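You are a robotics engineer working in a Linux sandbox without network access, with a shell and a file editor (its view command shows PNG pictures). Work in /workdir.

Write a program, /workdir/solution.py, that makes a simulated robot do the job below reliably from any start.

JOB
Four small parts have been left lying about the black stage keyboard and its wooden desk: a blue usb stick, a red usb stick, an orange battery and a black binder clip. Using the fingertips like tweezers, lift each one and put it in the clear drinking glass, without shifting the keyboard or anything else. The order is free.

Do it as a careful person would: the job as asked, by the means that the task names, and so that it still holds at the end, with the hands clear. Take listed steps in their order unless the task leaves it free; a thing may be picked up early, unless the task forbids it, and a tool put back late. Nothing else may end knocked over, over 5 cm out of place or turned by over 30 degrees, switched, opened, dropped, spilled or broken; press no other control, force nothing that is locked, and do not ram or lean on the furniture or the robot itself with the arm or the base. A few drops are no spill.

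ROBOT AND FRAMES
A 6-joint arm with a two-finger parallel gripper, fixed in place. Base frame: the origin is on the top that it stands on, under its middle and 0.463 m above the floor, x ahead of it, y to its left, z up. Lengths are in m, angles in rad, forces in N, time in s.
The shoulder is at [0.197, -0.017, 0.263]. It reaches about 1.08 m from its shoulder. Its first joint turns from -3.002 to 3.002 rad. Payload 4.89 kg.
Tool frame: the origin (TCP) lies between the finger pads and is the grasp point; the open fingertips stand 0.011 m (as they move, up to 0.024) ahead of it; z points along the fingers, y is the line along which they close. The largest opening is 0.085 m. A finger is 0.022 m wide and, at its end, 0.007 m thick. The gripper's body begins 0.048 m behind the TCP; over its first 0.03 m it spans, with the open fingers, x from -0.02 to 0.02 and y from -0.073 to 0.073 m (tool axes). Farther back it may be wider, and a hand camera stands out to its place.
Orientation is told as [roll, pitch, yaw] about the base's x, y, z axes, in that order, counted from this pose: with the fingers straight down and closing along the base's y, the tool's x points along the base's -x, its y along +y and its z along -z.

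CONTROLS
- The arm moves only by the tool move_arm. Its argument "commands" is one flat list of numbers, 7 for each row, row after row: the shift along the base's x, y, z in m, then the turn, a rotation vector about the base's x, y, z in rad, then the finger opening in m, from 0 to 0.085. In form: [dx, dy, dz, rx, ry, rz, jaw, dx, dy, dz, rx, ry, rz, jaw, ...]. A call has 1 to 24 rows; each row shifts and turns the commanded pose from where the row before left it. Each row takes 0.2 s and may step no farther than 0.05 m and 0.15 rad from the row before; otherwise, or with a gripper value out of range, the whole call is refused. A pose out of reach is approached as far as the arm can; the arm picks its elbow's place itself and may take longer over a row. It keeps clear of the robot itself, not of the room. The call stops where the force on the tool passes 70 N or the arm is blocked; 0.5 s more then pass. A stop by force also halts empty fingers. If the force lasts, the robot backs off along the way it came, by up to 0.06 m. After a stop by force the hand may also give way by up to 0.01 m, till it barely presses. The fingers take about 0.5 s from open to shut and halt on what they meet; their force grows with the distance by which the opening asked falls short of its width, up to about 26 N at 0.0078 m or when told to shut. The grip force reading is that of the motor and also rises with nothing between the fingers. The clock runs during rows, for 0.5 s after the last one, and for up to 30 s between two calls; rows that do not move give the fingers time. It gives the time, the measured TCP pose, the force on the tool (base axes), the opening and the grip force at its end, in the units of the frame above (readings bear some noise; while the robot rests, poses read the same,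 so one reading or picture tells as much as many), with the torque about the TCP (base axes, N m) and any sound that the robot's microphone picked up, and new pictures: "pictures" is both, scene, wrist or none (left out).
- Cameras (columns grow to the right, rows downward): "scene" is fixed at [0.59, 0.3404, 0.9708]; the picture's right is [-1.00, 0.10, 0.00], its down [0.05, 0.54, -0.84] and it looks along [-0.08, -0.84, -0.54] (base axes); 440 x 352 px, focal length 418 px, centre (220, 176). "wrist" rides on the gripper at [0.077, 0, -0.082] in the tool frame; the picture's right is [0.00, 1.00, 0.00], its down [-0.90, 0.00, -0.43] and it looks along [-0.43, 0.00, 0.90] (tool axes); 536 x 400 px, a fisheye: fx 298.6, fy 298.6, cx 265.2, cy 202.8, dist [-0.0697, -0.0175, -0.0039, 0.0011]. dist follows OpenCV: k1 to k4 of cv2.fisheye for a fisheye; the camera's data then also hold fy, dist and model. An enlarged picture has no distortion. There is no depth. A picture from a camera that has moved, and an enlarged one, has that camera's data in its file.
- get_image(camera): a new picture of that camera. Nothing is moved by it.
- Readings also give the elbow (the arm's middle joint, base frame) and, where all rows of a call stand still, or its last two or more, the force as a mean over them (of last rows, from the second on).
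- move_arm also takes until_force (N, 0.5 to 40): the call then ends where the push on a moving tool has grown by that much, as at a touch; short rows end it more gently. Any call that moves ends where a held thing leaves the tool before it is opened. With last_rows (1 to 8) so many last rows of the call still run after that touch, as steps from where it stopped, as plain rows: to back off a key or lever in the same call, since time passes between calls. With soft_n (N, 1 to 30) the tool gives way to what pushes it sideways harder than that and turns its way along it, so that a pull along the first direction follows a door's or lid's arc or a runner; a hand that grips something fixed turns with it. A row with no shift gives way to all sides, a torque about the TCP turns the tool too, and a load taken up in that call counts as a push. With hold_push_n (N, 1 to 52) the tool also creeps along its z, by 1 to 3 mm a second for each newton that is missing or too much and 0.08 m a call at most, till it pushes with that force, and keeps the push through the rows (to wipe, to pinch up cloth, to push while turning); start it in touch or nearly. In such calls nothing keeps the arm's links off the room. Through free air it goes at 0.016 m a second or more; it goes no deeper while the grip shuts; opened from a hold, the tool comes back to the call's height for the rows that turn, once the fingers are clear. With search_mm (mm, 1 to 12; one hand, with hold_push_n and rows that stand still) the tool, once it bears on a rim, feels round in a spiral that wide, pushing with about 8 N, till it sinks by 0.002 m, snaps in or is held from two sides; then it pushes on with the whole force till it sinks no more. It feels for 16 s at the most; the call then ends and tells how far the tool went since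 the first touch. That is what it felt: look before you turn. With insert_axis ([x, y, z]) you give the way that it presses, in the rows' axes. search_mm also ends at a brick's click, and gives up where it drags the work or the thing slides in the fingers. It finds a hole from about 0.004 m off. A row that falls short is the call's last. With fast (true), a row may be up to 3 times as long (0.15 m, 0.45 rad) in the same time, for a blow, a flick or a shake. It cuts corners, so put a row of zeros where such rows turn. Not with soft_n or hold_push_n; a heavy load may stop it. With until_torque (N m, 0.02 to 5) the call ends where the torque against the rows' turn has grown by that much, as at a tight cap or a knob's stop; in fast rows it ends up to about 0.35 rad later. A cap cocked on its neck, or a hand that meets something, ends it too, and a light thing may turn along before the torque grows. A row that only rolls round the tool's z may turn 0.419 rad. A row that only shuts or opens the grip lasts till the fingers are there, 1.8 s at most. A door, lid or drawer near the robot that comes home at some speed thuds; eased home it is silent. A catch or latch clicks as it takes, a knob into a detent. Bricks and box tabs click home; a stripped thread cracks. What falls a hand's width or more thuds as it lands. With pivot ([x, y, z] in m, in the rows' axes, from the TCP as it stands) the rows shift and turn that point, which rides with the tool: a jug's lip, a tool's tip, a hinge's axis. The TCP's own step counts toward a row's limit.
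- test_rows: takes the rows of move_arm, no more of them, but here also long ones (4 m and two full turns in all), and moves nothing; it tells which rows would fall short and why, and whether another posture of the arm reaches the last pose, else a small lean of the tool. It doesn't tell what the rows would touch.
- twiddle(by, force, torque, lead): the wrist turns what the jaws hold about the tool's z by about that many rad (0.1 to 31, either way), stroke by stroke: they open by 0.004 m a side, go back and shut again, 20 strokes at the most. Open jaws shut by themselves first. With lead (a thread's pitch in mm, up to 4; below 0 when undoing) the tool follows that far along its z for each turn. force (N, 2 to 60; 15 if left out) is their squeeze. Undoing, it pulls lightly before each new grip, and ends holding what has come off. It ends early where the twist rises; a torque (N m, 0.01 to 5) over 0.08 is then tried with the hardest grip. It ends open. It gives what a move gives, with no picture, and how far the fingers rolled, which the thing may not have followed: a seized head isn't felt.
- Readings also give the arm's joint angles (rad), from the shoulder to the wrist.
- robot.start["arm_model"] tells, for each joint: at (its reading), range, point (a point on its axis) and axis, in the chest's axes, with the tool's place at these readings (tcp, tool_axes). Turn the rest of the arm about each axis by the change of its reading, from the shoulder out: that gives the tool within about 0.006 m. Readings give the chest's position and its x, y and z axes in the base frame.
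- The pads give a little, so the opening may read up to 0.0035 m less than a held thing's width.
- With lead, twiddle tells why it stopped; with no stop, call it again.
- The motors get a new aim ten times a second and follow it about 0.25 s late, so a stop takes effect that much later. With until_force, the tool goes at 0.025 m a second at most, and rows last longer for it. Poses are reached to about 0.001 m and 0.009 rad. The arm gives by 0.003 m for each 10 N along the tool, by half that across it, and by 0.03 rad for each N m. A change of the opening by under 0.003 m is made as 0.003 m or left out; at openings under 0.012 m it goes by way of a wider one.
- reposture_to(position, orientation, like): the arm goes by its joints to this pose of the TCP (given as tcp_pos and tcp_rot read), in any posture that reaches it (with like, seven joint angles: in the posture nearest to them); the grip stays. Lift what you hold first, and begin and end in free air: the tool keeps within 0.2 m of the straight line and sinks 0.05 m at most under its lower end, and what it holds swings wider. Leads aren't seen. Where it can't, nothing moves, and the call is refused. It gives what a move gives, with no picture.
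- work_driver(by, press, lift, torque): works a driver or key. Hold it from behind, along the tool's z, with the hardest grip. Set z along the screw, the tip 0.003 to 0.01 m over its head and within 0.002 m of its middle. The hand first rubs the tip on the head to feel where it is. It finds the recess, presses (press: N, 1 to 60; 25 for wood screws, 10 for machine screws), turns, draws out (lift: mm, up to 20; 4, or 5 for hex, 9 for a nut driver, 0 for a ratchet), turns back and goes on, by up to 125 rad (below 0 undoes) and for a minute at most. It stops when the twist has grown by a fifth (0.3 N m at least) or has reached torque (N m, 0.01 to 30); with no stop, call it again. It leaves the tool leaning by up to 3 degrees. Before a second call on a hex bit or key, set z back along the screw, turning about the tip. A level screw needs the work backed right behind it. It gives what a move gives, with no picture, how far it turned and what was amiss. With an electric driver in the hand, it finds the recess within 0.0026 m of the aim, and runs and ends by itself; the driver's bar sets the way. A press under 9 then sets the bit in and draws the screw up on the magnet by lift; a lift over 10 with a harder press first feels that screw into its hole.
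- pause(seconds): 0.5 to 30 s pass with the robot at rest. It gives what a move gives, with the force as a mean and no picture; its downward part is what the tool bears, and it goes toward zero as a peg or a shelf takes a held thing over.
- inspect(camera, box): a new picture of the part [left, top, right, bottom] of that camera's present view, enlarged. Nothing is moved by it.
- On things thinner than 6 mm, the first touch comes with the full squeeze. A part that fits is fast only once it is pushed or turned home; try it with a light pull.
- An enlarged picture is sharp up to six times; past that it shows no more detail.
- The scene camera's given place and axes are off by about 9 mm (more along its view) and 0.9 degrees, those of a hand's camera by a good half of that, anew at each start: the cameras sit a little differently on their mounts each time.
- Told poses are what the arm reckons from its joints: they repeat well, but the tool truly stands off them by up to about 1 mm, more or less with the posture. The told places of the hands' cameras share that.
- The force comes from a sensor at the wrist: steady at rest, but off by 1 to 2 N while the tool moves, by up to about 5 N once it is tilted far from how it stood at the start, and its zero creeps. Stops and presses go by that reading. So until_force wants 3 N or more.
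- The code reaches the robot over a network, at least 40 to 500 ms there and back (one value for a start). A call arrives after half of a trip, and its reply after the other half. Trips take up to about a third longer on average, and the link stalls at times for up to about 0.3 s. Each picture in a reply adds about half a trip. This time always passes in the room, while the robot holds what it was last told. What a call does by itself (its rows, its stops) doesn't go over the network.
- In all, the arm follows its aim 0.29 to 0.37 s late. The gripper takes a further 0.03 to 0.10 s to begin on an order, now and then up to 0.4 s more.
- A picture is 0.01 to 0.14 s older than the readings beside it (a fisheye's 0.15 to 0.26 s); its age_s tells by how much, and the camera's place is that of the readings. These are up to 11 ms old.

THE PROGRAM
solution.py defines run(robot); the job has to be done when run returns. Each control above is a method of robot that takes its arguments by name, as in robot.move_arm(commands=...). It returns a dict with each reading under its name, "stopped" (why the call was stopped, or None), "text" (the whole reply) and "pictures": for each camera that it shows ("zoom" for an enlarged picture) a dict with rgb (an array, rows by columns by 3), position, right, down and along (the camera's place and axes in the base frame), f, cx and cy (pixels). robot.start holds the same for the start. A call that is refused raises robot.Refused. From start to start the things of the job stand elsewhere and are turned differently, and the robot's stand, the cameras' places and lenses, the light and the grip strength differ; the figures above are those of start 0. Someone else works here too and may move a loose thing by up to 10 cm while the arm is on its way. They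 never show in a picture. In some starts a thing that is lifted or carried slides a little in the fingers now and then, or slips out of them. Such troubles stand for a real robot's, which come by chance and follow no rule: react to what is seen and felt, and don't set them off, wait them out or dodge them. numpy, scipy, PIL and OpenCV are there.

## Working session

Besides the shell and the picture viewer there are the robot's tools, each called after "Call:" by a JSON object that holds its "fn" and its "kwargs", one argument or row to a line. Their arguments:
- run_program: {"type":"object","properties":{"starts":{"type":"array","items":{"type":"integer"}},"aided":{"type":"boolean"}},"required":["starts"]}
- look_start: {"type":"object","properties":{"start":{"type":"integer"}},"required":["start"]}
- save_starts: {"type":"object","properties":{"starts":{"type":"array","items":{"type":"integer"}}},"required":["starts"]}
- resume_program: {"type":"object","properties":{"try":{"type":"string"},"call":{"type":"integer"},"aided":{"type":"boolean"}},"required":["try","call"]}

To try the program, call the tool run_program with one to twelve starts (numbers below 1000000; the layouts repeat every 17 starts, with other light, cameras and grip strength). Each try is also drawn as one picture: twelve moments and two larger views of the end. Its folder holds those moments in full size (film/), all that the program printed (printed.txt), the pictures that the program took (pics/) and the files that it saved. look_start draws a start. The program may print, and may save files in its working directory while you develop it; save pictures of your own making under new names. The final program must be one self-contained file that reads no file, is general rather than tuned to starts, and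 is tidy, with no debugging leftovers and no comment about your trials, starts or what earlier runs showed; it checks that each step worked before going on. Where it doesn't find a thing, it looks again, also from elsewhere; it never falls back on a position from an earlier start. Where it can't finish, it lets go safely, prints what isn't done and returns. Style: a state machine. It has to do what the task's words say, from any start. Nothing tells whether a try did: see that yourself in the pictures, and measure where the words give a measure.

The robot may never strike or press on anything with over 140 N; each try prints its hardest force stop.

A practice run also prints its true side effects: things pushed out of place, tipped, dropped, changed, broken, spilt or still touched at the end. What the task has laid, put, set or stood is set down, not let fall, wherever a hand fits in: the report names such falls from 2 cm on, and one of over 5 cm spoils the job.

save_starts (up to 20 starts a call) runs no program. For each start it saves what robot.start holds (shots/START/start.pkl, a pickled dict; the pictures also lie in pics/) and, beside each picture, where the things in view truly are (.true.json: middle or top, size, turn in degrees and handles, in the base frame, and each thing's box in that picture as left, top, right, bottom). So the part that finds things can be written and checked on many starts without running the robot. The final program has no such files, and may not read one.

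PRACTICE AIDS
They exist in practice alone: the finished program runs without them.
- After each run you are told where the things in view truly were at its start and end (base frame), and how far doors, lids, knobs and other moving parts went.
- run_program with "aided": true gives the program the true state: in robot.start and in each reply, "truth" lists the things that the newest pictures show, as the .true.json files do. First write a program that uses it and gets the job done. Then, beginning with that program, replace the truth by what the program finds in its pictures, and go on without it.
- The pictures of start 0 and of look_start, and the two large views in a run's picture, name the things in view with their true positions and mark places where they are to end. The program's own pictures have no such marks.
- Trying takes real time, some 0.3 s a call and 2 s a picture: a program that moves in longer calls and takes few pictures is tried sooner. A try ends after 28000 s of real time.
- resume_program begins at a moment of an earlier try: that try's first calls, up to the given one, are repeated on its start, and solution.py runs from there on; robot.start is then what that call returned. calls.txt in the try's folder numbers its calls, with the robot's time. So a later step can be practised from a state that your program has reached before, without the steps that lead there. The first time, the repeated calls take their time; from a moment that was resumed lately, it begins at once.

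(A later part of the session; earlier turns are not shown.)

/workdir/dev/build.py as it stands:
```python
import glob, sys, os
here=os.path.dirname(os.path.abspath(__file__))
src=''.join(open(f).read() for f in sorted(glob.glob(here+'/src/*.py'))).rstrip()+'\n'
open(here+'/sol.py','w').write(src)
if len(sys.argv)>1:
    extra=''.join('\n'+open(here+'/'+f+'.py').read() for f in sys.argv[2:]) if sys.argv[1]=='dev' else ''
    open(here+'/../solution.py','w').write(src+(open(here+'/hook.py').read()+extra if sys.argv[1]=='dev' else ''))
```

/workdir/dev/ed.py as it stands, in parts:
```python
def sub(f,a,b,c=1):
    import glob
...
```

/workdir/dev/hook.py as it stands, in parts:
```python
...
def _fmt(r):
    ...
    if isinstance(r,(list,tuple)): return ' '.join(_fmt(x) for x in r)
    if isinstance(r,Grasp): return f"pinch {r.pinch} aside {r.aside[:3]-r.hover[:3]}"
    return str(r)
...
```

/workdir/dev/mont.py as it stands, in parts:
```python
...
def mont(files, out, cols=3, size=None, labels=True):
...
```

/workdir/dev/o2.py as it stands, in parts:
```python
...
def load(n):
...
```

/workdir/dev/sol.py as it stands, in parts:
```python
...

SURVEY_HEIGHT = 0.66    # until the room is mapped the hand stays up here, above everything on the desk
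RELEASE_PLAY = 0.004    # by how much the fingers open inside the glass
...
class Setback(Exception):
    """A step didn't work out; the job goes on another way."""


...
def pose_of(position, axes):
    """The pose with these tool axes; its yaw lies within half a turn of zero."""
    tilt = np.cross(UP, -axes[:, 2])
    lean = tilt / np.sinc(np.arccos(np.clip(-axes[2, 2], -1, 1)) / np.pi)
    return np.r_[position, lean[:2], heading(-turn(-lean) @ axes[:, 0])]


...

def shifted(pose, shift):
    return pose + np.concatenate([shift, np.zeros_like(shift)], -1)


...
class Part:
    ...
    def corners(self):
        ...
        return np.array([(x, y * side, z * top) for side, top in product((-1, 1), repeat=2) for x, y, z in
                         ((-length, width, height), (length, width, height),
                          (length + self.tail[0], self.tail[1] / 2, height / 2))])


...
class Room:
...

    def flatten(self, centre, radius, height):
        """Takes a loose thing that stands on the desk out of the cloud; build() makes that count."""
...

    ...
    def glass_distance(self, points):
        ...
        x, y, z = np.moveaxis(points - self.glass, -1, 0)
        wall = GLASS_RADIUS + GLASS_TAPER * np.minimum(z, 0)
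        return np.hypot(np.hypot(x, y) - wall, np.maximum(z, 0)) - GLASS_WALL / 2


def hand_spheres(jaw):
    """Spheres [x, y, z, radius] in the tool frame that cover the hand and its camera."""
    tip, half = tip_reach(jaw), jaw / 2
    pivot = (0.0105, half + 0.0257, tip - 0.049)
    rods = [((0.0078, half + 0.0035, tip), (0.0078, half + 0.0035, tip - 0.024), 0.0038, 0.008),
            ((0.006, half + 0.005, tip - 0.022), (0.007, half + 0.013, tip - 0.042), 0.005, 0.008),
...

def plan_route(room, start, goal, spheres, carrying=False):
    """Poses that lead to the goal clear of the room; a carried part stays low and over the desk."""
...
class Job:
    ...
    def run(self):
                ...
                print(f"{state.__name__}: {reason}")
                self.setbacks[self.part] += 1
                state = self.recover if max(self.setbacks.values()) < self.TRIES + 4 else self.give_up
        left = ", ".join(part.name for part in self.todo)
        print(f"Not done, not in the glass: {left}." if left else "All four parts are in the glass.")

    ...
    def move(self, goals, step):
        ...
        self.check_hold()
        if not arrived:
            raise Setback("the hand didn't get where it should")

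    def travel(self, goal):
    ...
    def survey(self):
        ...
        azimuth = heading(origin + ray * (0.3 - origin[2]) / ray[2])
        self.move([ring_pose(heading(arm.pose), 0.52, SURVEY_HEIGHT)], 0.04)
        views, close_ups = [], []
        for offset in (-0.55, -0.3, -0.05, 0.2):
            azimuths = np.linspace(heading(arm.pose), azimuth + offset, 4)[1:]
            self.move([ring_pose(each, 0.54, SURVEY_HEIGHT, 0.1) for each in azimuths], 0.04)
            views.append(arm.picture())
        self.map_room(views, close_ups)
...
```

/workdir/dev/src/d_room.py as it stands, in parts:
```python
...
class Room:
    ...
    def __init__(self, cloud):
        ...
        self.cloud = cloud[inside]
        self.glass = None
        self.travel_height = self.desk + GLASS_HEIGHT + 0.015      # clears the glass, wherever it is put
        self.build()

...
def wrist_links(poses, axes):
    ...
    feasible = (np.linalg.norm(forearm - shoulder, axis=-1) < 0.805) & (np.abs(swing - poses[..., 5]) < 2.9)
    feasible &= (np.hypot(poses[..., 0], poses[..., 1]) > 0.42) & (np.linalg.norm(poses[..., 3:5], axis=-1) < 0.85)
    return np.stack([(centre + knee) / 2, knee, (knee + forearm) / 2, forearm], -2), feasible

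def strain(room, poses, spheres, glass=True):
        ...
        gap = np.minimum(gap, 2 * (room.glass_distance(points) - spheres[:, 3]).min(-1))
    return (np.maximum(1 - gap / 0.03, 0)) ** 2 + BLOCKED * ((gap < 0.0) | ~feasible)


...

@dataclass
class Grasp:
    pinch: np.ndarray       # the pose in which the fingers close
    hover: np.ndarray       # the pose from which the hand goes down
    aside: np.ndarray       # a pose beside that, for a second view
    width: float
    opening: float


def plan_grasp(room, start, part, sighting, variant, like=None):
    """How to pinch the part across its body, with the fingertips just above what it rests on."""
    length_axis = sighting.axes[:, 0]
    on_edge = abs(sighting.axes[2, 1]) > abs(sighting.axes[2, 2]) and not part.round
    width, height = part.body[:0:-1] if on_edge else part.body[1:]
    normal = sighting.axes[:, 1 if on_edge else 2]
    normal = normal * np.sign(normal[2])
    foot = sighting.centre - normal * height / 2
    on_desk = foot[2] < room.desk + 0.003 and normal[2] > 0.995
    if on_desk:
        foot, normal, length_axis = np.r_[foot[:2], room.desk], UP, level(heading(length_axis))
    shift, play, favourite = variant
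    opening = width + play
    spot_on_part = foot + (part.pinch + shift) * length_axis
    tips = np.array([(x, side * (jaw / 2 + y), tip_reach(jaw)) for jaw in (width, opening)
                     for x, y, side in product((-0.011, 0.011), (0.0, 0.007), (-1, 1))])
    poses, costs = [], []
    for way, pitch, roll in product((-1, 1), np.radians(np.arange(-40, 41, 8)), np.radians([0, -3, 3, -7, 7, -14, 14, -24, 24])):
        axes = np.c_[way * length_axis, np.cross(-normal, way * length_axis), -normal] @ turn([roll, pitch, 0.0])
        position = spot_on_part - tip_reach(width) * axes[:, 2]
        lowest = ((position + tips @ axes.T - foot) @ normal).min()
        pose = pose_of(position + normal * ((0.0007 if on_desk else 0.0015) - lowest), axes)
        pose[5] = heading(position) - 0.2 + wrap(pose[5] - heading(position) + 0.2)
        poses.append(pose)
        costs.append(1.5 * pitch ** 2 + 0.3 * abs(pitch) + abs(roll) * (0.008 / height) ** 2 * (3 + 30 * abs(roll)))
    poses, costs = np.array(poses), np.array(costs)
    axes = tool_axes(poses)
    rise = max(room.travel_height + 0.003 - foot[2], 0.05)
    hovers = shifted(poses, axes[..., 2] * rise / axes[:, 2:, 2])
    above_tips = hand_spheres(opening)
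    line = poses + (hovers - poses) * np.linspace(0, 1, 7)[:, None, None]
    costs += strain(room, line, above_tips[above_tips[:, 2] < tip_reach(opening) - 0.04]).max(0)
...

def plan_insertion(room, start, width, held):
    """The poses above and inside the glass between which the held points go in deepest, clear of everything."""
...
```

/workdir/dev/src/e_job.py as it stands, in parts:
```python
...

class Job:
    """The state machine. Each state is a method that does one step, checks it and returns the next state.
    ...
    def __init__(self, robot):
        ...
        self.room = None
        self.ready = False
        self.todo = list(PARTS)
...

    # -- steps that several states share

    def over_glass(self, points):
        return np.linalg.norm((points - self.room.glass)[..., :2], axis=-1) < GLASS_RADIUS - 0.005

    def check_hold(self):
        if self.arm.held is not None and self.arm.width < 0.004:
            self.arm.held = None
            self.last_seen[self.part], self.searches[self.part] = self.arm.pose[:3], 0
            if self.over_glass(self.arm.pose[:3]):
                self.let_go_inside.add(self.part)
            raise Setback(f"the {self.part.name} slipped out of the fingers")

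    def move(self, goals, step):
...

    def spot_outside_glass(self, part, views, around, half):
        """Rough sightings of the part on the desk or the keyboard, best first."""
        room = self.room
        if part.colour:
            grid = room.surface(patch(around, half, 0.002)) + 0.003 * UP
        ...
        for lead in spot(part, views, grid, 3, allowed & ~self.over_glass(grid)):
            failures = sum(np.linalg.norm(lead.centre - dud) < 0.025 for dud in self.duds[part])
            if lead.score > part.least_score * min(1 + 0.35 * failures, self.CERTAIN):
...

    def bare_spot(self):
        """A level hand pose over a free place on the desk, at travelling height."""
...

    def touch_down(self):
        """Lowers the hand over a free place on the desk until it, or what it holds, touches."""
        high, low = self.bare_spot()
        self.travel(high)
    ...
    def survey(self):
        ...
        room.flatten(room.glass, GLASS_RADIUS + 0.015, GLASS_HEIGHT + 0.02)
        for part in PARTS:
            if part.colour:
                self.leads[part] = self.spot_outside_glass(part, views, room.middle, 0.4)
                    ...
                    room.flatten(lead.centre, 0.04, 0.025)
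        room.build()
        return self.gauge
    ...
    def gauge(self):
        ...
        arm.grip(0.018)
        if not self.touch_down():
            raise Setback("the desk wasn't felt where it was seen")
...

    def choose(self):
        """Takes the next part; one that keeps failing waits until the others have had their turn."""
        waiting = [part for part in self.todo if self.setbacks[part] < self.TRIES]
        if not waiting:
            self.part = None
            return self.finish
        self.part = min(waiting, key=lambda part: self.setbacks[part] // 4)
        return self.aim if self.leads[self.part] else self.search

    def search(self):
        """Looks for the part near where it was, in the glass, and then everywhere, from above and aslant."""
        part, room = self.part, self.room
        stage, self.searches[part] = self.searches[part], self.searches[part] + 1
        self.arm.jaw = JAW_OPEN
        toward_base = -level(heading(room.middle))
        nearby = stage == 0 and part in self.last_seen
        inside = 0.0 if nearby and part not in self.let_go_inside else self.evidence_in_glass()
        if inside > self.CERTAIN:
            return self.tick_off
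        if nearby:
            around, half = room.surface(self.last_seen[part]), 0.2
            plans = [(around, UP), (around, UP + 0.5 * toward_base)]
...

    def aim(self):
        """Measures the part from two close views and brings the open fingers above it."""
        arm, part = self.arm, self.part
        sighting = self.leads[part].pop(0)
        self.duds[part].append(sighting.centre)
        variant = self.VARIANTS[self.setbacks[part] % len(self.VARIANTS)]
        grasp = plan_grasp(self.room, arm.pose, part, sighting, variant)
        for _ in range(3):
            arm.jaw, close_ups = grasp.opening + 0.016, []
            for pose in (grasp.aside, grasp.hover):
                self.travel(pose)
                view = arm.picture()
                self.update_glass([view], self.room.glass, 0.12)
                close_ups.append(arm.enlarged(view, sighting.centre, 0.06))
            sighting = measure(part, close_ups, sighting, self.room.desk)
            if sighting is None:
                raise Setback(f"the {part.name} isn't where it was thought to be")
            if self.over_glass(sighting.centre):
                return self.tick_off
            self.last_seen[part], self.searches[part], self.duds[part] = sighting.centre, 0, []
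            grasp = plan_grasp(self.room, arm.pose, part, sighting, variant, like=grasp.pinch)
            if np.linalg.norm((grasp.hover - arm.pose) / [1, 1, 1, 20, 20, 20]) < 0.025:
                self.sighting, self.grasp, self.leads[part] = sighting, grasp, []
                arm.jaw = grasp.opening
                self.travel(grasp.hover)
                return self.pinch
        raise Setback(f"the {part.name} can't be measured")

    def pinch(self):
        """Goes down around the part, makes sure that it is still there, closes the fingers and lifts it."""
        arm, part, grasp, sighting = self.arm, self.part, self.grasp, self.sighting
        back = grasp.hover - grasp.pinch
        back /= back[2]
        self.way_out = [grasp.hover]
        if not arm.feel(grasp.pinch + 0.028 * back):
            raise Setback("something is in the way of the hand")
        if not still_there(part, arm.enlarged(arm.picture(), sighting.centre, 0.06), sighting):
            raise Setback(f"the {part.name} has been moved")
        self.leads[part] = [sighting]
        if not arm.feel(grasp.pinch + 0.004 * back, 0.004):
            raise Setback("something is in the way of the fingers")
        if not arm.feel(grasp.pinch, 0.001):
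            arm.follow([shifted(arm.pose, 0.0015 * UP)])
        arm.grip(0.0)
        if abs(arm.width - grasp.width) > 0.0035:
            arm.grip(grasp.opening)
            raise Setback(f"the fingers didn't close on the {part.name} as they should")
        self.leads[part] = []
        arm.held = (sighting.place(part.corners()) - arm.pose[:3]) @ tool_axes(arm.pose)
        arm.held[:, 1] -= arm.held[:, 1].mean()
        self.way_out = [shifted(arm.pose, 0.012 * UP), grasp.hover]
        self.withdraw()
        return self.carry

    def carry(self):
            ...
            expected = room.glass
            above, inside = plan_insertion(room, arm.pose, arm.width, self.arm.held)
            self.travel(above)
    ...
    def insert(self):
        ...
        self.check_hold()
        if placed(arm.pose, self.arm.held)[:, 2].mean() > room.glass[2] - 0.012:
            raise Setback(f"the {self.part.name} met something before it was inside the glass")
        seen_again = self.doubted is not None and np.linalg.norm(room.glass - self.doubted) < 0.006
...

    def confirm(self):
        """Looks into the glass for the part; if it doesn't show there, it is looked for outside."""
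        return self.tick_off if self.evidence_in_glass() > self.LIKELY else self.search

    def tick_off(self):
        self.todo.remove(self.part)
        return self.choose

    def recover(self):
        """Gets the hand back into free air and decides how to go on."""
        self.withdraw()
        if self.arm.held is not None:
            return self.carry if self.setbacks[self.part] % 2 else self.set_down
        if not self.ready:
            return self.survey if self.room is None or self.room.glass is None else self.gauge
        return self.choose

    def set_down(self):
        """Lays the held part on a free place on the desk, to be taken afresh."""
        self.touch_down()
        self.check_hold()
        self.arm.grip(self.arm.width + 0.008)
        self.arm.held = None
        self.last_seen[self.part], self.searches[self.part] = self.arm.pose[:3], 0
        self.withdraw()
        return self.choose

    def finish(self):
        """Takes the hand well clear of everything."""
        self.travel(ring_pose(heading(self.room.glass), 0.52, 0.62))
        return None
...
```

```bash
cd /workdir/dev; cp -r src src_015
python - <<'E'
from ed import sub
import re
# ---- post and shunned poses
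sub('a','''SURVEY_HEIGHT = 0.66''','''POST_SWING = -1.8       # beyond this angle of the first joint the arm meets the post on its base
POST_HEAD = np.array([-0.08, -0.22, 0.97])
SURVEY_HEIGHT = 0.66''')
sub('d','''    feasible &= (np.hypot(poses[..., 0], poses[..., 1]) > 0.42) & (np.linalg.norm(poses[..., 3:5], axis=-1) < 0.85)
''','''    feasible &= (np.hypot(poses[..., 0], poses[..., 1]) > 0.42) & (np.linalg.norm(poses[..., 3:5], axis=-1) < 1.02)
    feasible &= (swing > POST_SWING) & (np.linalg.norm(forearm - POST_HEAD, axis=-1) > 0.2)
''')
sub('d','''    return (np.maximum(1 - gap / 0.03, 0)) ** 2 + BLOCKED * ((gap < 0.0) | ~feasible)
''','''    cost = np.maximum(1 - gap / 0.03, 0) ** 2 + BLOCKED * ((gap < 0.0) | ~feasible)
    for pose in room.shunned:
        cost += np.exp(-np.sum(((poses - pose) / [0.05, 0.05, 0.05, 0.3, 0.3, 0.5]) ** 2, -1))
    return cost
''')
sub('d','''        self.glass = None
''','''        self.glass = None
        self.shunned = []       # poses at which something went wrong
''')
sub('e','''        if not arrived:
            raise Setback("the hand didn't get where it should")
''','''        if not arrived:
            raise Setback("the hand didn't get where it should", goals[-1])
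''')
sub('a','''    """A step didn't work out; the job goes on another way."""
''','''    """A step didn't work out; the job goes on another way, shunning the pose that may be to blame."""

    def __init__(self, reason, pose=None):
        super().__init__(reason)
        self.pose = pose
''')
sub('e','''                self.setbacks[self.part] += 1
''','''                self.setbacks[self.part] += 1
                if self.room is not None and getattr(reason, "pose", None) is not None:
                    self.room.shunned.append(reason.pose)
''')
sub('e','''        self.move([ring_pose(heading(arm.pose), 0.52, SURVEY_HEIGHT)], 0.04)
        views, close_ups = [], []
        for offset in (-0.55, -0.3, -0.05, 0.2):
            azimuths = np.linspace(heading(arm.pose), azimuth + offset, 4)[1:]
            self.move([ring_pose(each, 0.54, SURVEY_HEIGHT, 0.1) for each in azimuths], 0.04)
''','''        clear_of_post = max(heading(arm.pose), POST_SWING + 0.85)
        self.move([ring_pose(clear_of_post, 0.52, height) for height in (arm.pose[2], SURVEY_HEIGHT)], 0.04)
        views, close_ups = [], []
        for stop in np.arange(max(azimuth - 0.75, POST_SWING + 0.45), azimuth + 0.5, 0.25):
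            azimuths = np.linspace(heading(arm.pose), stop, 4)[1:]
            self.move([ring_pose(each, 0.54, SURVEY_HEIGHT, 0.1) for each in azimuths], 0.04)
''')
s=open('src/d_room.py').read()
a=s.index('@dataclass\nclass Grasp'); b=s.index('def plan_insertion')
new='''@dataclass
class Hold:
    """A way to pinch a part: across its body or, where there is no room for that, by its ends."""
    middle: np.ndarray      # where the part's underside lies between the fingers
    axes: np.ndarray        # of a hand square to what the part rests on
    width: float
    opening: float
    corners: np.ndarray     # of the part, once the closing fingers have turned it square to themselves
    by_ends: bool
    cost: float


@dataclass
class Grasp:
    hold: Hold
    pinch: np.ndarray       # the pose in which the fingers close
    hover: np.ndarray       # the pose from which the hand goes down
    aside: np.ndarray       # a pose beside that, for a second view


def holds(part, corners, foot, length_axis, normal, width):
    """The ways to pinch a part whose underside has its middle at foot, the plain ones at the least cost."""
    length = part.body[0] + part.tail[0]
    ways = [(skew, part.pinch + shift, 2 * abs(skew) + 30 * abs(shift))
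            for skew in (0.0, -0.35, 0.35, -0.65, 0.65) for shift in np.array([0.0, -0.3, 0.2]) * part.body[0]]
    ways += [(np.pi / 2, part.tail[0] / 2, 2.0)]
    for (skew, shift, cost), play, flip in product(ways, (0.014, 0.006), (0.0, np.pi)):
        by_ends, middle = skew == np.pi / 2, foot + shift * length_axis
        span = length if by_ends else width / np.cos(skew) + 0.022 * np.tan(abs(skew))
        forward = turn((skew + flip) * normal) @ length_axis
        squared = corners if by_ends else middle + (corners - middle) @ turn(skew * normal).T
        yield Hold(middle, np.c_[forward, np.cross(forward, normal), -normal], length if by_ends else width,
                   span + play, squared, by_ends, cost + 0.6 * (play < 0.01))


def pinch_poses(hold, clearance, height):
    """The leaning hand's poses for a hold, with the fingertips just above what the part rests on, and their costs."""
    pitch, roll = np.radians(list(product(np.arange(-56, 57, 8), (0, -3, 3, -7, 7, -14, 14, -24, 24)))).T
    axes = hold.axes @ turn(np.c_[roll, pitch, np.zeros(len(roll))])
    tips = np.array([(x, side * (jaw / 2 + y), tip_reach(jaw)) for jaw in (hold.width, hold.opening)
                     for x, y, side in product((-0.011, 0.011), (0.0, 0.007), (-1, 1))])
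    normal = -hold.axes[:, 2]
    touching = np.c_[-0.008 * np.clip(pitch / 0.6, -1, 1), np.zeros(len(pitch)), np.full(len(pitch), tips[0, 2])]
    positions = hold.middle - np.einsum("nij,nj->ni", axes, touching)
    lowest = (positions - hold.middle) @ normal + (normal @ axes @ tips.T).min(1)
    poses = pose_of(positions + np.outer(clearance - lowest, normal), axes)
    poses[:, 5] = heading(poses) - 0.2 + wrap(poses[:, 5] - heading(poses) + 0.2)
    tilting = np.abs(roll) * (0.008 / height) ** 2 * hold.width / 0.018 * (3 + 30 * np.abs(roll))
    return poses, hold.cost + 1.5 * pitch ** 2 + 0.3 * np.abs(pitch) + tilting


def plan_grasp(room, start, part, sighting, like=None):
    """The least awkward grasp for which there is room, or the one most like a pose that was chosen before."""
    length_axis = sighting.axes[:, 0]
    on_edge = abs(sighting.axes[2, 1]) > abs(sighting.axes[2, 2]) and not part.round
    width, height = part.body[:0:-1] if on_edge else part.body[1:]
    normal = sighting.axes[:, 1 if on_edge else 2]
    normal = normal * np.sign(normal[2])
    foot = sighting.centre - normal * height / 2
    on_desk = foot[2] < room.desk + 0.003 and normal[2] > 0.99
    if on_desk:
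        foot, normal, length_axis = np.r_[foot[:2], room.desk], UP, level(heading(length_axis))
    rise = max(room.travel_height + 0.003 - foot[2], 0.05)
    offsets = np.array([(-0.07, 0.0, 0.0), (-0.045, 0.04, 0.0), (-0.045, -0.04, 0.0), (0.0, 0.06, 0.0),
                        (0.0, -0.06, 0.0)])
    best, least = None, BLOCKED
    for hold in sorted(holds(part, sighting.place(part.corners()), foot, length_axis, normal, width),
                       key=lambda each: each.cost):
        poses, costs = pinch_poses(hold, 0.0007 if on_desk else 0.0015, height)
        costs += effort(start, poses) if like is None else 2 * np.linalg.norm((poses - like)[:, 3:], axis=1)
        poses, costs = poses[costs < least], costs[costs < least]
        if not len(poses):
            continue
        axes, spheres = tool_axes(poses), hand_spheres(hold.opening)
        low = spheres[:, 2] > tip_reach(hold.opening) - 0.04
        hovers = shifted(poses, axes[..., 2] * rise / axes[:, 2:, 2])
        line = poses + (hovers - poses) * np.linspace(0, 1, 8)[:, None, None]
        costs += strain(room, line, spheres[~low]).max(0)
        fingers = placed(line[:4], spheres[low])
        costs += BLOCKED * ((room.glass_distance(fingers) - spheres[low, 3]).min((0, 2)) < 0.001)
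        if on_desk:
            crowding = np.minimum(fingers[..., 2] - room.desk - 0.004, 0.008) - room.distance(fingers)
            costs += 300 * np.maximum(crowding, 0).max((0, 2))
        asides = shifted(hovers, np.einsum("nij,kj->kni", axes, offsets))
        asides[..., 2] = np.maximum(asides[..., 2], hovers[:, 2])
        aside_costs = strain(room, asides, hand_spheres(min(hold.opening + 0.016, JAW_OPEN)))
        aside_costs = np.where(aside_costs < BLOCKED, aside_costs / 2, BLOCKED) + 3 * (0.07 + offsets[:, :1])
        costs += aside_costs.min(0)
        k = costs.argmin()
        if costs[k] < least:
            best, least = Grasp(hold, poses[k], hovers[k], asides[aside_costs[:, k].argmin(), k]), costs[k]
    if best is None:
        raise Setback("no room for the hand at the " + part.name)
    return best


'''
open('src/d_room.py','w').write(s[:a]+new+s[b:])
sub('a','''    """The pose with these tool axes; its yaw lies within half a turn of zero."""
    tilt = np.cross(UP, -axes[:, 2])
    lean = tilt / np.sinc(np.arccos(np.clip(-axes[2, 2], -1, 1)) / np.pi)
    return np.r_[position, lean[:2], heading(-turn(-lean) @ axes[:, 0])]
''','''    """The pose(s) with these tool axes; the yaw lies within half a turn of zero."""
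    lean = np.cross(UP, -axes[..., 2]) / np.sinc(np.arccos(np.clip(-axes[..., 2:, 2], -1, 1)) / np.pi)
    yaw = heading(-(turn(-lean) @ axes)[..., 0])
    return np.concatenate([position, lean[..., :2], yaw[..., None]], -1)
''')
E
sed -i 's/return f"pinch {r.pinch} aside {r.aside\[:3\]-r.hover\[:3\]}"/return f"pinch {r.pinch} aside {r.aside[:3]-r.hover[:3]} w {r.hold.width:.3f} open {r.hold.opening:.3f} cost {r.hold.cost:.1f}"/' hook.py
cat > t21.py <<'E'
# coverage of the grasp planner over the desk
from o2 import *
import re
run=sys.argv[1]; N=int(sys.argv[2]); D=load(run); room=Room(D['cloud']); room.desk=D['desk']
tr=open(glob.glob(f'/workdir/runs/{run}*')[0]+'/trace.txt').read()
room.glass=np.array([float(x) for x in re.findall(r'find_rim \[[\d, ]+\] \[([^\]]+)\]',tr)[-1].split()])
rng=np.random.default_rng(0); pts=room.open_desk(); img=np.zeros(room.heights.shape+(3,),np.uint8)
img[:]=np.clip((room.heights-room.desk)*1200+60,0,255)[...,None]*room.work[...,None]
over=(room.field[:,:,48:70].min(2)==0); img[over]=img[over]//2+np.array([0,0,60],np.uint8)
img=cv2.resize(img,None,fx=5,fy=5,interpolation=cv2.INTER_NEAREST)
def px(p): c=(p-room.corner)[:2]/room.CELL*5+2; return (int(c[1]),int(c[0]))
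cv2.circle(img,px(room.glass),int(0.041/0.004*5),(255,255,0),1)
t0=time.time(); stats={}
for i in range(N):
    part=PARTS[(1,2,2,0)[i%4]]
    while 1:
        if i%3==0: p=room.glass+level(rng.uniform(0,7))*rng.uniform(0.043,0.075)
        else: p=pts[rng.integers(len(pts))].copy()
        p[2]=room.desk+part.body[2]/2
        s=Sighting(p,turn(rng.uniform(0,7)*UP),1); c=s.place(np.r_[part.corners(),part.corners()*[0,1,1]])
        if np.linalg.norm((c-room.glass)[:,:2],axis=1).min()>0.037 and room.lookup(room.inland,p)>0 and p[0]-p[1]<1.25 and np.abs(room.lookup(room.heights,c)-room.desk).max()<0.008: break
    try:
        g=plan_grasp(room,ring_pose(-0.8,0.6,0.5),part,s); lean=np.linalg.norm(g.pinch[3:5])
        roll=np.degrees(np.arcsin(abs(tool_axes(g.pinch)[2,1])))
        k='roll' if roll>10 else 'ends' if g.hold.by_ends else 'skew' if g.hold.opening-g.hold.width>0.0145 else 'plain'
    except Setback: k='none'
    stats[k]=stats.get(k,0)+1
    col=dict(roll=(255,128,0),ends=(0,200,255),skew=(255,0,255),plain=(0,255,0),none=(255,0,0))[k]
    cv2.line(img,px(s.place(np.array([-.02,0,0]))),px(s.place(np.array([.03,0,0]))),col,2)
print(stats,(time.time()-t0)/N)
cv2.imwrite('/workdir/pics/a.png',img[...,::-1])
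E
python t21.py 015_start28 150
```

```text
{'skew': 38, 'plain': 101, 'roll': 3, 'ends': 7, 'none': 1} 0.2098802105585734
```

View /workdir/pics/a.png

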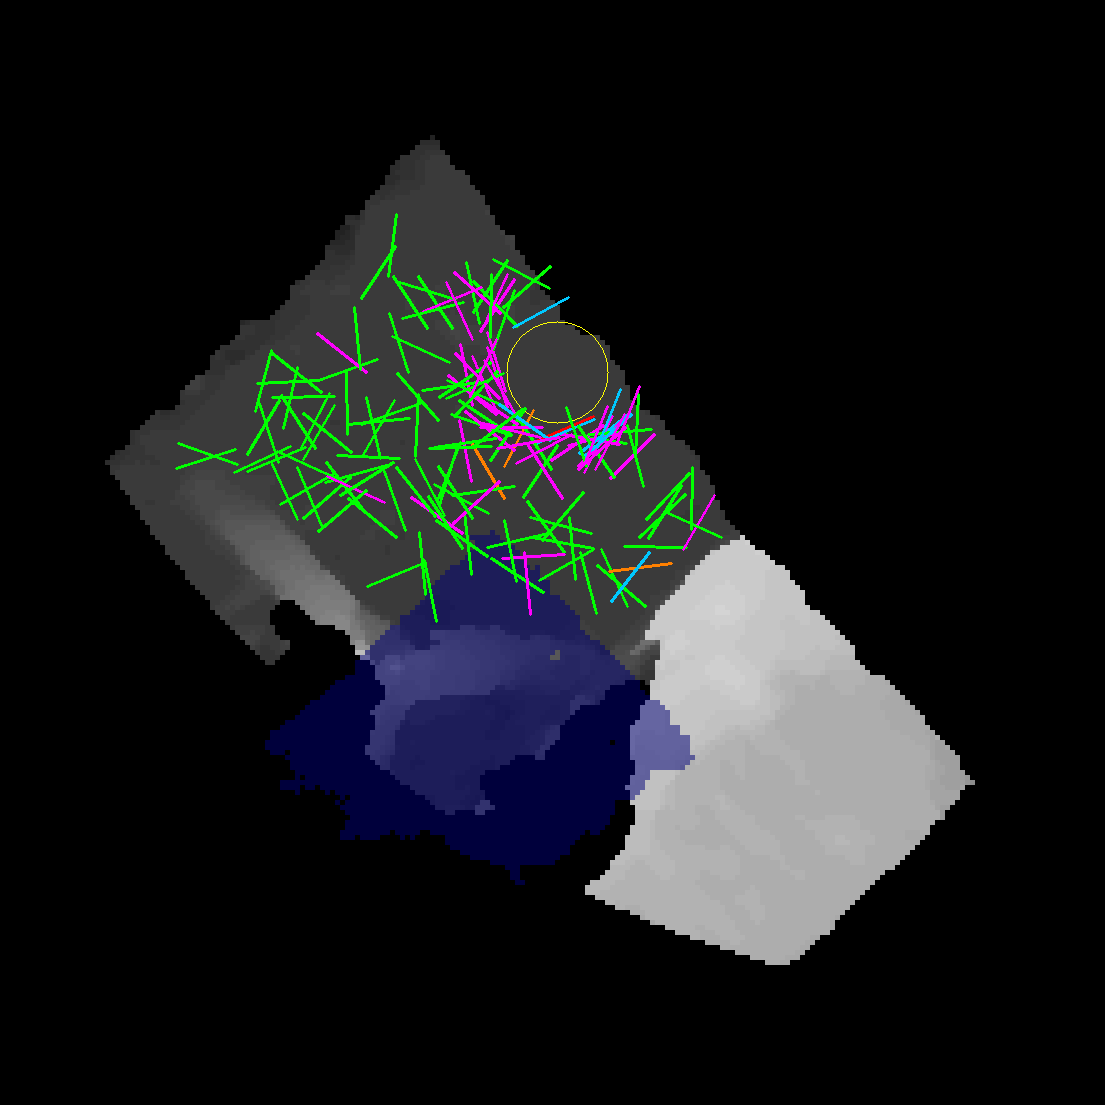

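```bash
cd /workdir/dev; cat > t22.py <<'E'
from o2 import *
D=load(sys.argv[1]); c=D['cloud']; u=(c[:,0]+c[:,1])/2**.5; v=(c[:,0]-c[:,1])/2**.5; z=c[:,2]
def plot(a,b,col,ra,rb,m):
    img=np.zeros((int((rb[1]-rb[0])*1400),int((ra[1]-ra[0])*1400),3),np.uint8)
    i=((rb[1]-b[m])*1400).astype(int); j=((a[m]-ra[0])*1400).astype(int); k=(i>=0)&(j>=0)&(i<img.shape[0])&(j<img.shape[1])
    cols=cv2.applyColorMap(np.clip(col[m]*255,0,255).astype(np.uint8)[:,None],cv2.COLORMAP_TURBO)[:,0,::-1]
    img[i[k],j[k]]=cols[k]; return img
ims=[plot(v,z,(u+.1)/.4,(.5,1.0),(.27,.62),(u>0.0)&(u<.25)),plot(u,z,(v-.7)/.3,(-.15,.35),(.27,.62),(v>.6)&(v<1.0)),plot(u,v,(z-.29)/.18,(-.15,.35),(.55,1.0),z<.47)]
L=D['log']; ims.append([e for e in L if e['tag'].startswith('search') and 'dist' in e['pic']][int(sys.argv[2])]['pic']['rgb'])
mont(ims,'/workdir/pics/a.png',2)
E
python t22.py 015_start28 -5
```

```text
(no output)
```

View /workdir/pics/a.png

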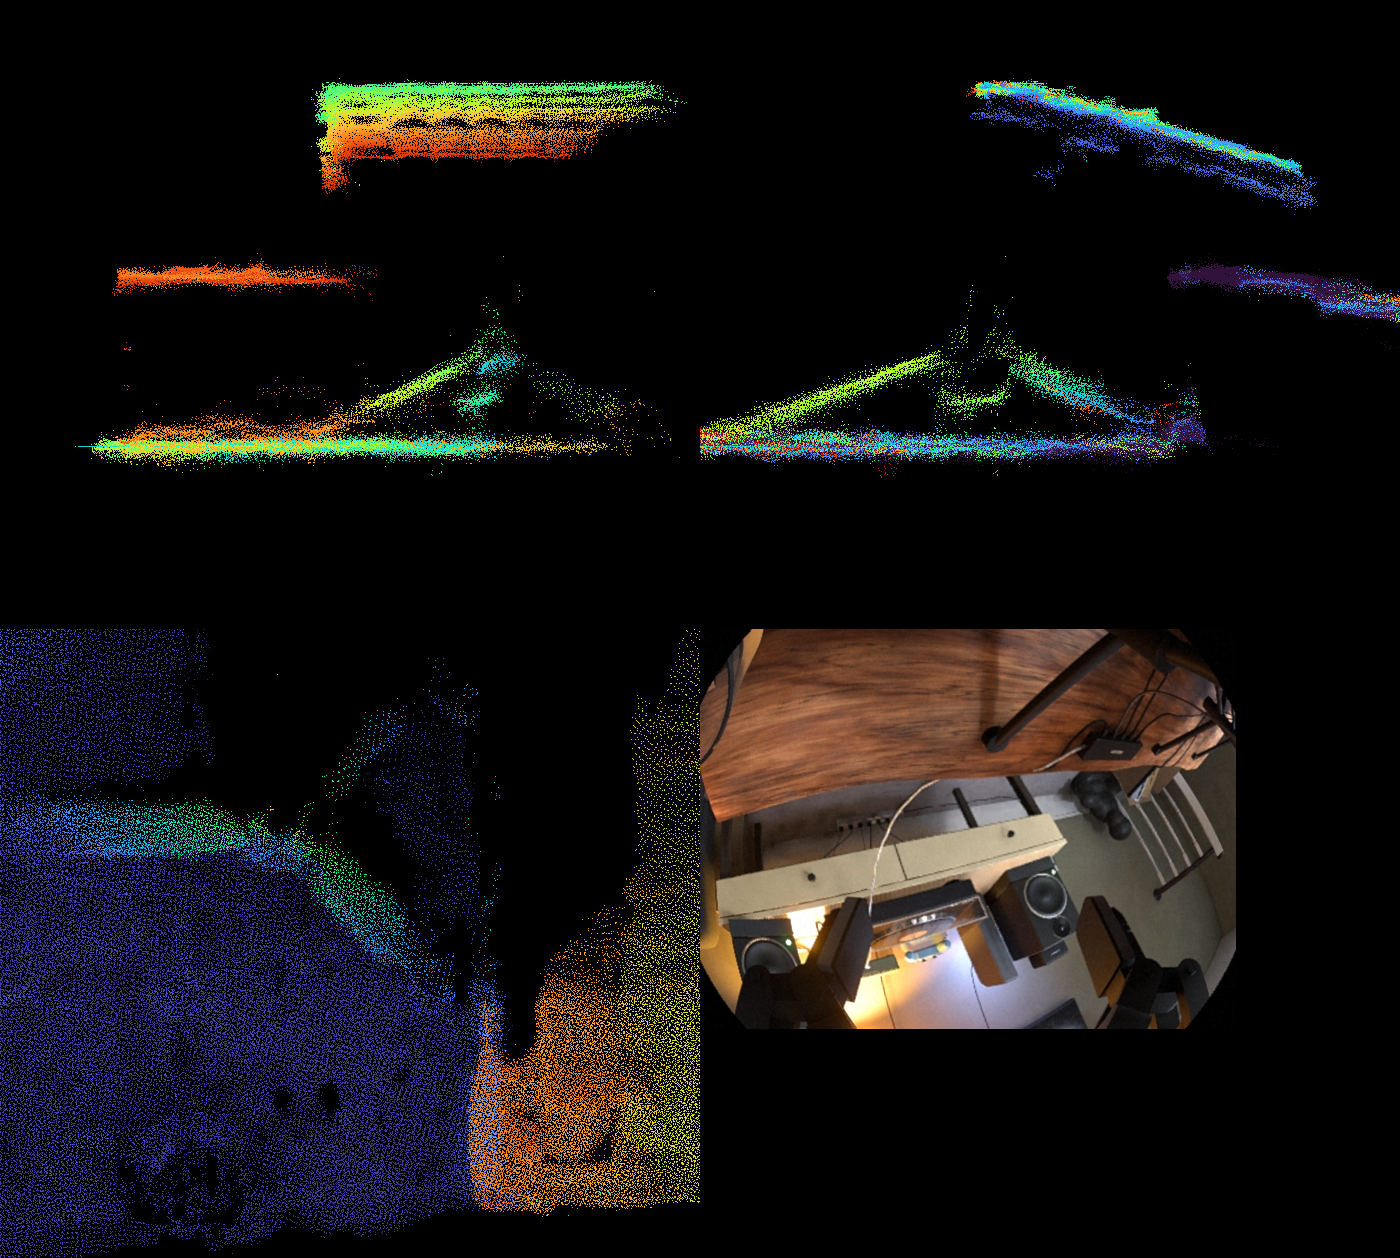

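```bash
cd /workdir/dev; python - <<'E'
from ed import sub
sub('c','''                         ((-length, width, height), (length, width, height),
''','''                         ((-length, width, height), (0.0, width, height), (length, width, height),
''')
sub('d','''        wall = GLASS_RADIUS + GLASS_TAPER * np.minimum(z, 0)
        return np.hypot(np.hypot(x, y) - wall, np.maximum(z, 0)) - GLASS_WALL / 2
''','''        wall = GLASS_RADIUS + GLASS_TAPER * np.minimum(z, 0)
        return np.hypot(np.hypot(x, y) - wall, np.maximum(z, 0)) - GLASS_WALL / 2

    def from_glass_axis(self, points):
        return np.linalg.norm((points - self.glass)[..., :2], axis=-1)

    def over_glass(self, points):
        return self.from_glass_axis(points) < GLASS_RADIUS - 0.005
''')
sub('d','''        if on_desk:
            crowding''','''        lifted = hold.corners + (line - poses)[:, :, None, :3]
        within = room.from_glass_axis(lifted) < GLASS_RADIUS + GLASS_TAPER * (lifted[..., 2] - room.glass[2])
        costs += 200 * (within * (lifted[..., 2] < room.glass[2]) * (room.glass_distance(lifted) + 0.004)).max((0, 2))
        if on_desk:
            crowding''')
sub('d','''    def flatten(''','''    def lookouts(self, region, first):
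        """Points on the surfaces that cover a region of the grid between them, in order of distance from first."""
        points, chosen = self.surface(self.grid[region & (self.inland > 0.02)]), []
        points = points[np.argsort(np.linalg.norm((points - first)[:, :2], axis=1))]
        while len(points):
            chosen.append(points[0])
            points = points[np.linalg.norm((points - points[0])[:, :2], axis=1) > 0.115]
        return chosen

    def flatten(''')
s=open('src/e_job.py').read()
a=s.index('class Job:'); 
head=s[:a]; job=s[a:]
def cut(job,name,nxt): 
    i=job.index('    def '+name+'('); j=job.index(nxt,i+10); return i,j
def rep(name,new,nxt='\n    def '):
    global job
    i,j=cut(job,name,nxt); job=job[:i]+new.rstrip('\n')+'\n'+job[j:]
i=job.index('    # -- steps that several'); 
job='''class Task:
    """What is known about one part, and how its handling has gone."""

    def __init__(self, part):
        self.part = part
        self.setbacks = 0
        self.outcome = None
        self.let_go_over_glass = False
        self.leads = []         # rough sightings to be followed up
        self.note(None)

    def note(self, place):
        """Notes the part's last known place; any search begins afresh from there."""
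        self.place, self.rounds, self.lookouts, self.duds = place, 0, [], []


class Job:
    """The state machine. Each state is a method that does one step, checks it and returns the next state.

    survey -> gauge -> choose -> aim -> pinch -> carry -> insert -> confirm -> choose ... -> finish
    A part that isn't where it should be is looked for by confirm and search; one that can't go into the glass
    as it is held goes by set_down. A step that fails raises Setback, which leads to recover.
    """
    TRIES = 16
    LIKELY, CERTAIN = 1.2, 1.7      # scores, in multiples of a part's least score
    SLANTS = [(0.0, 0.0), (0.8, 0.8), (0.8, -0.8)]      # tangent and bearing of the view in each round of a search

    def __init__(self, robot):
        self.robot, self.arm = robot, Arm(robot)
        self.room = None
        self.gauged = False
        self.tasks = [Task(part) for part in PARTS]
        self.task = self.overhead = Task(None)      # stands for the steps that serve no single part
        self.sighting = self.grasp = self.inside = None
        self.doubted = None     # a place of the glass that has to be seen again from above
        self.way_out = []

    @property
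    def part(self):
        return self.task.part

    def run(self):
        state = self.survey
        while state is not None:
            try:
                state = state()
            except (Setback, self.robot.Refused) as reason:
                print(f"{state.__name__}: {reason}")
                if self.room is not None and getattr(reason, "pose", None) is not None:
                    self.room.shunned.append(reason.pose)
                self.task.setbacks += 1
                state = self.recover if self.task.setbacks < self.TRIES + 4 else self.give_up
        for task in self.tasks:
            print(f"{task.part.name}: {task.outcome or 'NOT DONE'}")

'''+job[i:]
i,j=cut(job,'over_glass','    def check_hold'); job=job[:i]+job[j:]
job=job.replace('self.over_glass(','room.over_glass(')
rep('check_hold','''    def let_go(self):
        """Notes that the part has left the fingers."""
        self.arm.held = None
        self.task.note(self.arm.pose[:3])
        self.task.let_go_over_glass = self.room.from_glass_axis(self.task.place) < GLASS_RADIUS + 0.02

    def check_hold(self):
        if self.arm.held is not None and self.arm.width < 0.004:
            self.let_go()
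            raise Setback(f"the {self.part.name} slipped out of the fingers")
''')
job=job.replace('def spot_outside_glass(self, part, views, around, half):','def spot_outside_glass(self, task, views, around, half):')
job=job.replace('''best first."""
        room = self.room
''','''best first."""
        room, part = self.room, task.part
''').replace('self.duds[part])','task.duds)')
rep('bare_spot','''    def bare_spot(self, axes):
        """The poses at travelling height and at the desk over a free place, for a hand leaning like these axes."""
        room, spheres = self.room, self.arm.spheres
        points = room.open_desk()[::11]
        free = np.minimum(room.lookup(room.inland, points), room.distance(points + 0.06 * UP))
        free = np.minimum(free, room.glass_distance(points) - 0.04)
        for task in self.tasks:
            if task is not self.task and task.outcome is None and task.place is not None:
                free = np.minimum(free, np.linalg.norm((points - task.place)[:, :2], axis=1) - 0.03)
        reach = (spheres[:, 3] - spheres[:, :3] @ axes[2]).max()
        turned = turn(np.outer(np.arange(6) * np.pi / 3, UP)) @ axes
        lows = in_joint_range(shifted(pose_of(np.zeros((6, 3)), turned), points[:, None] + reach * UP))
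        highs = shifted(lows, (room.travel_height + 0.003 - room.desk) * UP)
        cost = strain(room, np.array([lows, highs]), spheres[spheres[:, 2] < -0.02]).max(0)
        cost += effort(self.arm.pose, highs) - 20 * np.minimum(free, 0.055)[:, None]
        best = np.unravel_index(cost.argmin(), cost.shape)
        return highs[best], lows[best]
''')
job=job.replace('def touch_down(self):','def touch_down(self, axes):').replace('self.bare_spot()','self.bare_spot(axes)').replace('if not self.touch_down():','if not self.touch_down(TOOL_DOWN):')
i=job.index('        for part in PARTS:\n            if part.colour:'); j=job.index('        room.build()')
job=job[:i]+'''        for task in self.tasks:
            if task.part.colour:
                task.leads = self.spot_outside_glass(task, views, room.middle, 0.4)
            else:
                task.leads = self.spot_outside_glass(task, close_ups, room.open_desk().mean(0), 0.3)
            for lead in task.leads[:1]:
                task.note(lead.centre)
                if lead.centre[2] < room.desk + 0.03:
                    room.flatten(lead.centre, 0.04, 0.025)
'''+job[j:]
job=job.replace('self.ready','self.gauged')
rep('choose','''    def choose(self):
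        """Takes the next part; one that keeps failing waits until the others have had their turn."""
        waiting = [task for task in self.tasks if task.outcome is None and task.setbacks < self.TRIES]
        if not waiting:
            self.task = self.overhead
            return self.finish
        self.task = min(waiting, key=lambda task: task.setbacks // 4)
        return self.aim if self.task.leads else self.search
''')
rep('search','''    def search(self):
        """Looks for the part from the next lookout; when there is none left, in the glass."""
        task = self.task
        if not task.lookouts:
            return self.confirm
        target, direction = task.lookouts.pop(0)
        self.arm.jaw = JAW_OPEN
        view = self.look(target, 0.27, direction)
        self.update_glass([view], self.room.glass, 0.12)
        task.leads = self.spot_outside_glass(task, [self.arm.enlarged(view, target, 0.15)], target, 0.18)
        return self.aim if task.leads else self.search
''')
rep('aim','''    def aim(self):
        """Measures the part from two close views and brings the open fingers above it."""
        arm, room, task = self.arm, self.room, self.task
        sighting = task.leads.pop(0)
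        grasp = plan_grasp(room, arm.pose, task.part, sighting)
        for _ in range(3):
            arm.jaw, close_ups = min(grasp.hold.opening + 0.016, JAW_OPEN), []
            for pose in (grasp.aside, grasp.hover):
                self.travel(pose)
                view = arm.picture()
                self.update_glass([view], room.glass, 0.12)
                close_ups.append(arm.enlarged(view, sighting.centre, 0.06))
            rough, sighting = sighting, measure(task.part, close_ups, sighting, room.desk)
            if sighting is None:
                task.duds.append(rough.centre)
                raise Setback(f"the {task.part.name} isn't where it was thought to be", grasp.pinch)
            if room.over_glass(sighting.centre):
                return self.tick_off
            task.note(sighting.centre)
            task.leads, task.let_go_over_glass = [], False
            grasp = plan_grasp(room, arm.pose, task.part, sighting, like=grasp.pinch)
            if np.linalg.norm((grasp.hover - arm.pose) / [1, 1, 1, 20, 20, 20]) < 0.025:
                self.sighting, self.grasp = sighting, grasp
                arm.jaw = grasp.hold.opening
                self.travel(grasp.hover)
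                return self.pinch
        raise Setback(f"the {task.part.name} can't be measured", grasp.pinch)
''')
rep('pinch','''    def pinch(self):
        """Goes down around the part, makes sure that it is still there, closes the fingers and lifts it."""
        arm, part, grasp, sighting = self.arm, self.part, self.grasp, self.sighting
        back = grasp.hover - grasp.pinch
        back /= back[2]
        self.way_out, self.task.leads = [grasp.hover], [sighting]
        if not arm.feel(grasp.pinch + 0.028 * back):
            raise Setback("something is in the way of the hand", grasp.pinch)
        if not still_there(part, arm.enlarged(arm.picture(), sighting.centre, 0.06), sighting):
            self.task.leads = []
            raise Setback(f"the {part.name} has been moved", grasp.pinch)
        if not arm.feel(grasp.pinch + 0.004 * back, 0.004):
            raise Setback("something is in the way of the fingers", grasp.pinch)
        if not arm.feel(grasp.pinch, 0.001):
            arm.follow([arm.pose + 0.0015 * back])
        arm.grip(0.0)
        if abs(arm.width - grasp.hold.width) > 0.0035:
            arm.grip(grasp.hold.opening)
            raise Setback(f"the fingers didn't close on the {part.name} as they should", grasp.pinch)
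        self.task.leads = []
        arm.held = (grasp.hold.corners - arm.pose[:3]) @ tool_axes(arm.pose)
        arm.held[:, 1] -= (arm.held[:, 1].min() + arm.held[:, 1].max()) / 2
        self.way_out = [shifted(arm.pose, 0.008 * UP), grasp.hover]
        self.withdraw()
        return self.set_down if grasp.hold.by_ends else self.carry
''')
job=job.replace('''        self.arm.held = None
        self.let_go_inside.add(self.part)
        self.last_seen[self.part], self.searches[self.part] = room.glass, 0
        self.withdraw()
        return self.confirm
''','''        self.let_go()
        self.withdraw()
        return self.tick_off if self.evidence_in_glass() > self.LIKELY else self.confirm
''').replace('plan_insertion(room, arm.pose, arm.width, self.arm.held)','plan_insertion(room, arm.pose, arm.width, arm.held)').replace('placed(arm.pose, self.arm.held)','placed(arm.pose, arm.held)').replace('met something before it was inside the glass")','met something before it was inside the glass", self.inside)')
rep('confirm','''    def confirm(self):
        """Looks into the glass for a missing part; unless it shows there, a new round of the search begins."""
        task, room = self.task, self.room
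        if self.evidence_in_glass() > (self.LIKELY if task.rounds else self.CERTAIN):
            return self.tick_off
        if task.rounds == len(self.SLANTS):
            task.outcome = "UNSURE, let go over the glass but not seen since" if task.let_go_over_glass else "NOT FOUND"
            return self.choose
        slant, bearing = self.SLANTS[task.rounds]
        direction = UP - slant * level(heading(room.middle) + bearing)
        region = room.work & (bool(task.part.colour) | (room.heights < room.desk + 0.03))
        targets = room.lookouts(region, room.middle if task.place is None else task.place)
        task.lookouts, task.rounds = [(target, direction) for target in targets], task.rounds + 1
        return self.search
''')
rep('tick_off','''    def tick_off(self):
        self.task.outcome = "in the glass"
        return self.choose
''')
job=job.replace('''            return self.carry if self.setbacks[self.part] % 2 else self.set_down''','''            return self.carry if self.task.setbacks % 2 and not self.grasp.hold.by_ends else self.set_down''')
rep('set_down','''    def set_down(self):
        """Lays the held part on a free place on the desk, to be taken afresh."""
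        arm = self.arm
        self.touch_down(tool_axes(self.grasp.pinch))
        self.check_hold()
        middle = placed(arm.pose, arm.held).mean(0)
        turned = tool_axes(arm.pose) @ self.grasp.hold.axes.T
        arm.grip(arm.width + 0.008)
        self.let_go()
        self.withdraw()
        self.task.leads = self.spot_outside_glass(self.task, [arm.enlarged(arm.picture(), middle, 0.08)], middle, 0.08)
        return self.choose
'''.replace("        turned = tool_axes(arm.pose) @ self.grasp.hold.axes.T\n",""))
open('src/e_job.py','w').write(head+job)
sub('d','''    poses = pose_of(positions + np.outer(clearance - lowest, normal), axes)
    poses[:, 5] = heading(poses) - 0.2 + wrap(poses[:, 5] - heading(poses) + 0.2)
''','''    poses = in_joint_range(pose_of(positions + np.outer(clearance - lowest, normal), axes))
''')
sub('d','''def plan_route(''','''def in_joint_range(poses):
    """The same poses, with the yaws wound to within the range that the last joint has there."""
    middle = heading(poses)[..., None] - 0.2
    return np.concatenate([poses[..., :5], middle + wrap(poses[..., 5:] - middle)], -1)


def plan_route(''')
sub('a','''def shifted(pose, shift):
    return pose + np.concatenate([shift, np.zeros_like(shift)], -1)''','''def shifted(pose, shift):
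    return pose + np.concatenate([shift, np.zeros_like(shift)], -1)''')
E
sed -n '/^class Task/,$p' src/e_job.py | sed -n '195,215p;300,345p'; python t21.py 015_start28 150
```

```text
            distance = SURVEY_HEIGHT + 0.09 - target[2]
            views.append(self.look(target, distance, yaw=heading(target) - spin))
            close_ups.append(arm.enlarged(views[-1], target, 0.15))
        self.map_room(views, close_ups)
        room = self.room
        if not self.update_glass(views, room.middle, 0.33):
            self.search_glass()
        room.flatten(room.glass, GLASS_RADIUS + 0.015, GLASS_HEIGHT + 0.02)
        for task in self.tasks:
            if task.part.colour:
                task.leads = self.spot_outside_glass(task, views, room.middle, 0.4)
            else:
                task.leads = self.spot_outside_glass(task, close_ups, room.open_desk().mean(0), 0.3)
            for lead in task.leads[:1]:
                task.note(lead.centre)
                if lead.centre[2] < room.desk + 0.03:
                    room.flatten(lead.centre, 0.04, 0.025)
        room.build()
        return self.gauge

    def map_room(self, views, close_ups):
            arm.follow([arm.pose + 0.0015 * back])
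        arm.grip(0.0)
        if abs(arm.width - grasp.hold.width) > 0.0035:
            arm.grip(grasp.hold.opening)
            raise Setback(f"the fingers didn't close on the {part.name} as they should", grasp.pinch)
        self.task.leads = []
        arm.held = (grasp.hold.corners - arm.pose[:3]) @ tool_axes(arm.pose)
        arm.held[:, 1] -= (arm.held[:, 1].min() + arm.held[:, 1].max()) / 2
        self.way_out = [shifted(arm.pose, 0.008 * UP), grasp.hover]
        self.withdraw()
        return self.set_down if grasp.hold.by_ends else self.carry

    def carry(self):
        """Brings the part above the glass, and makes sure of the glass's place from there."""
        arm, room = self.arm, self.room
        for _ in range(4):
            expected = room.glass
            above, inside = plan_insertion(room, arm.pose, arm.width, arm.held)
            self.travel(above)
            if not self.update_glass([arm.picture()], expected, 0.12):
                self.search_glass()
            elif np.linalg.norm(room.glass - expected) < 0.006:
                self.way_out = [shifted(above, room.glass - expected)]
                self.inside = shifted(inside, room.glass - expected)
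                self.move(self.way_out, 0.01)
                return self.insert
        raise Setback("the glass's place is unsure")

    def insert(self):
        """Lowers the part into the glass, checks that it is well inside, and lets go."""
        arm, room = self.arm, self.room
        if not arm.feel(self.inside, 0.003):
            self.move([shifted(arm.pose, 0.003 * UP)], 0.003)
        self.check_hold()
        if placed(arm.pose, arm.held)[:, 2].mean() > room.glass[2] - 0.012:
            raise Setback(f"the {self.part.name} met something before it was inside the glass", self.inside)
        seen_again = self.doubted is not None and np.linalg.norm(room.glass - self.doubted) < 0.006
        if not seen_again and not rim_surrounds_hand(arm.picture(), room.glass):
            self.doubted = room.glass
            raise Setback("the glass isn't seen around the fingers")
        self.check_hold()
        self.doubted = None
        arm.grip(arm.width + RELEASE_PLAY)
        self.let_go()
        self.withdraw()
        return self.tick_off if self.evidence_in_glass() > self.LIKELY else self.confirm
{'roll': 6, 'plain': 105, 'skew': 26, 'ends': 12, 'none': 1} 0.22588028271993002
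```

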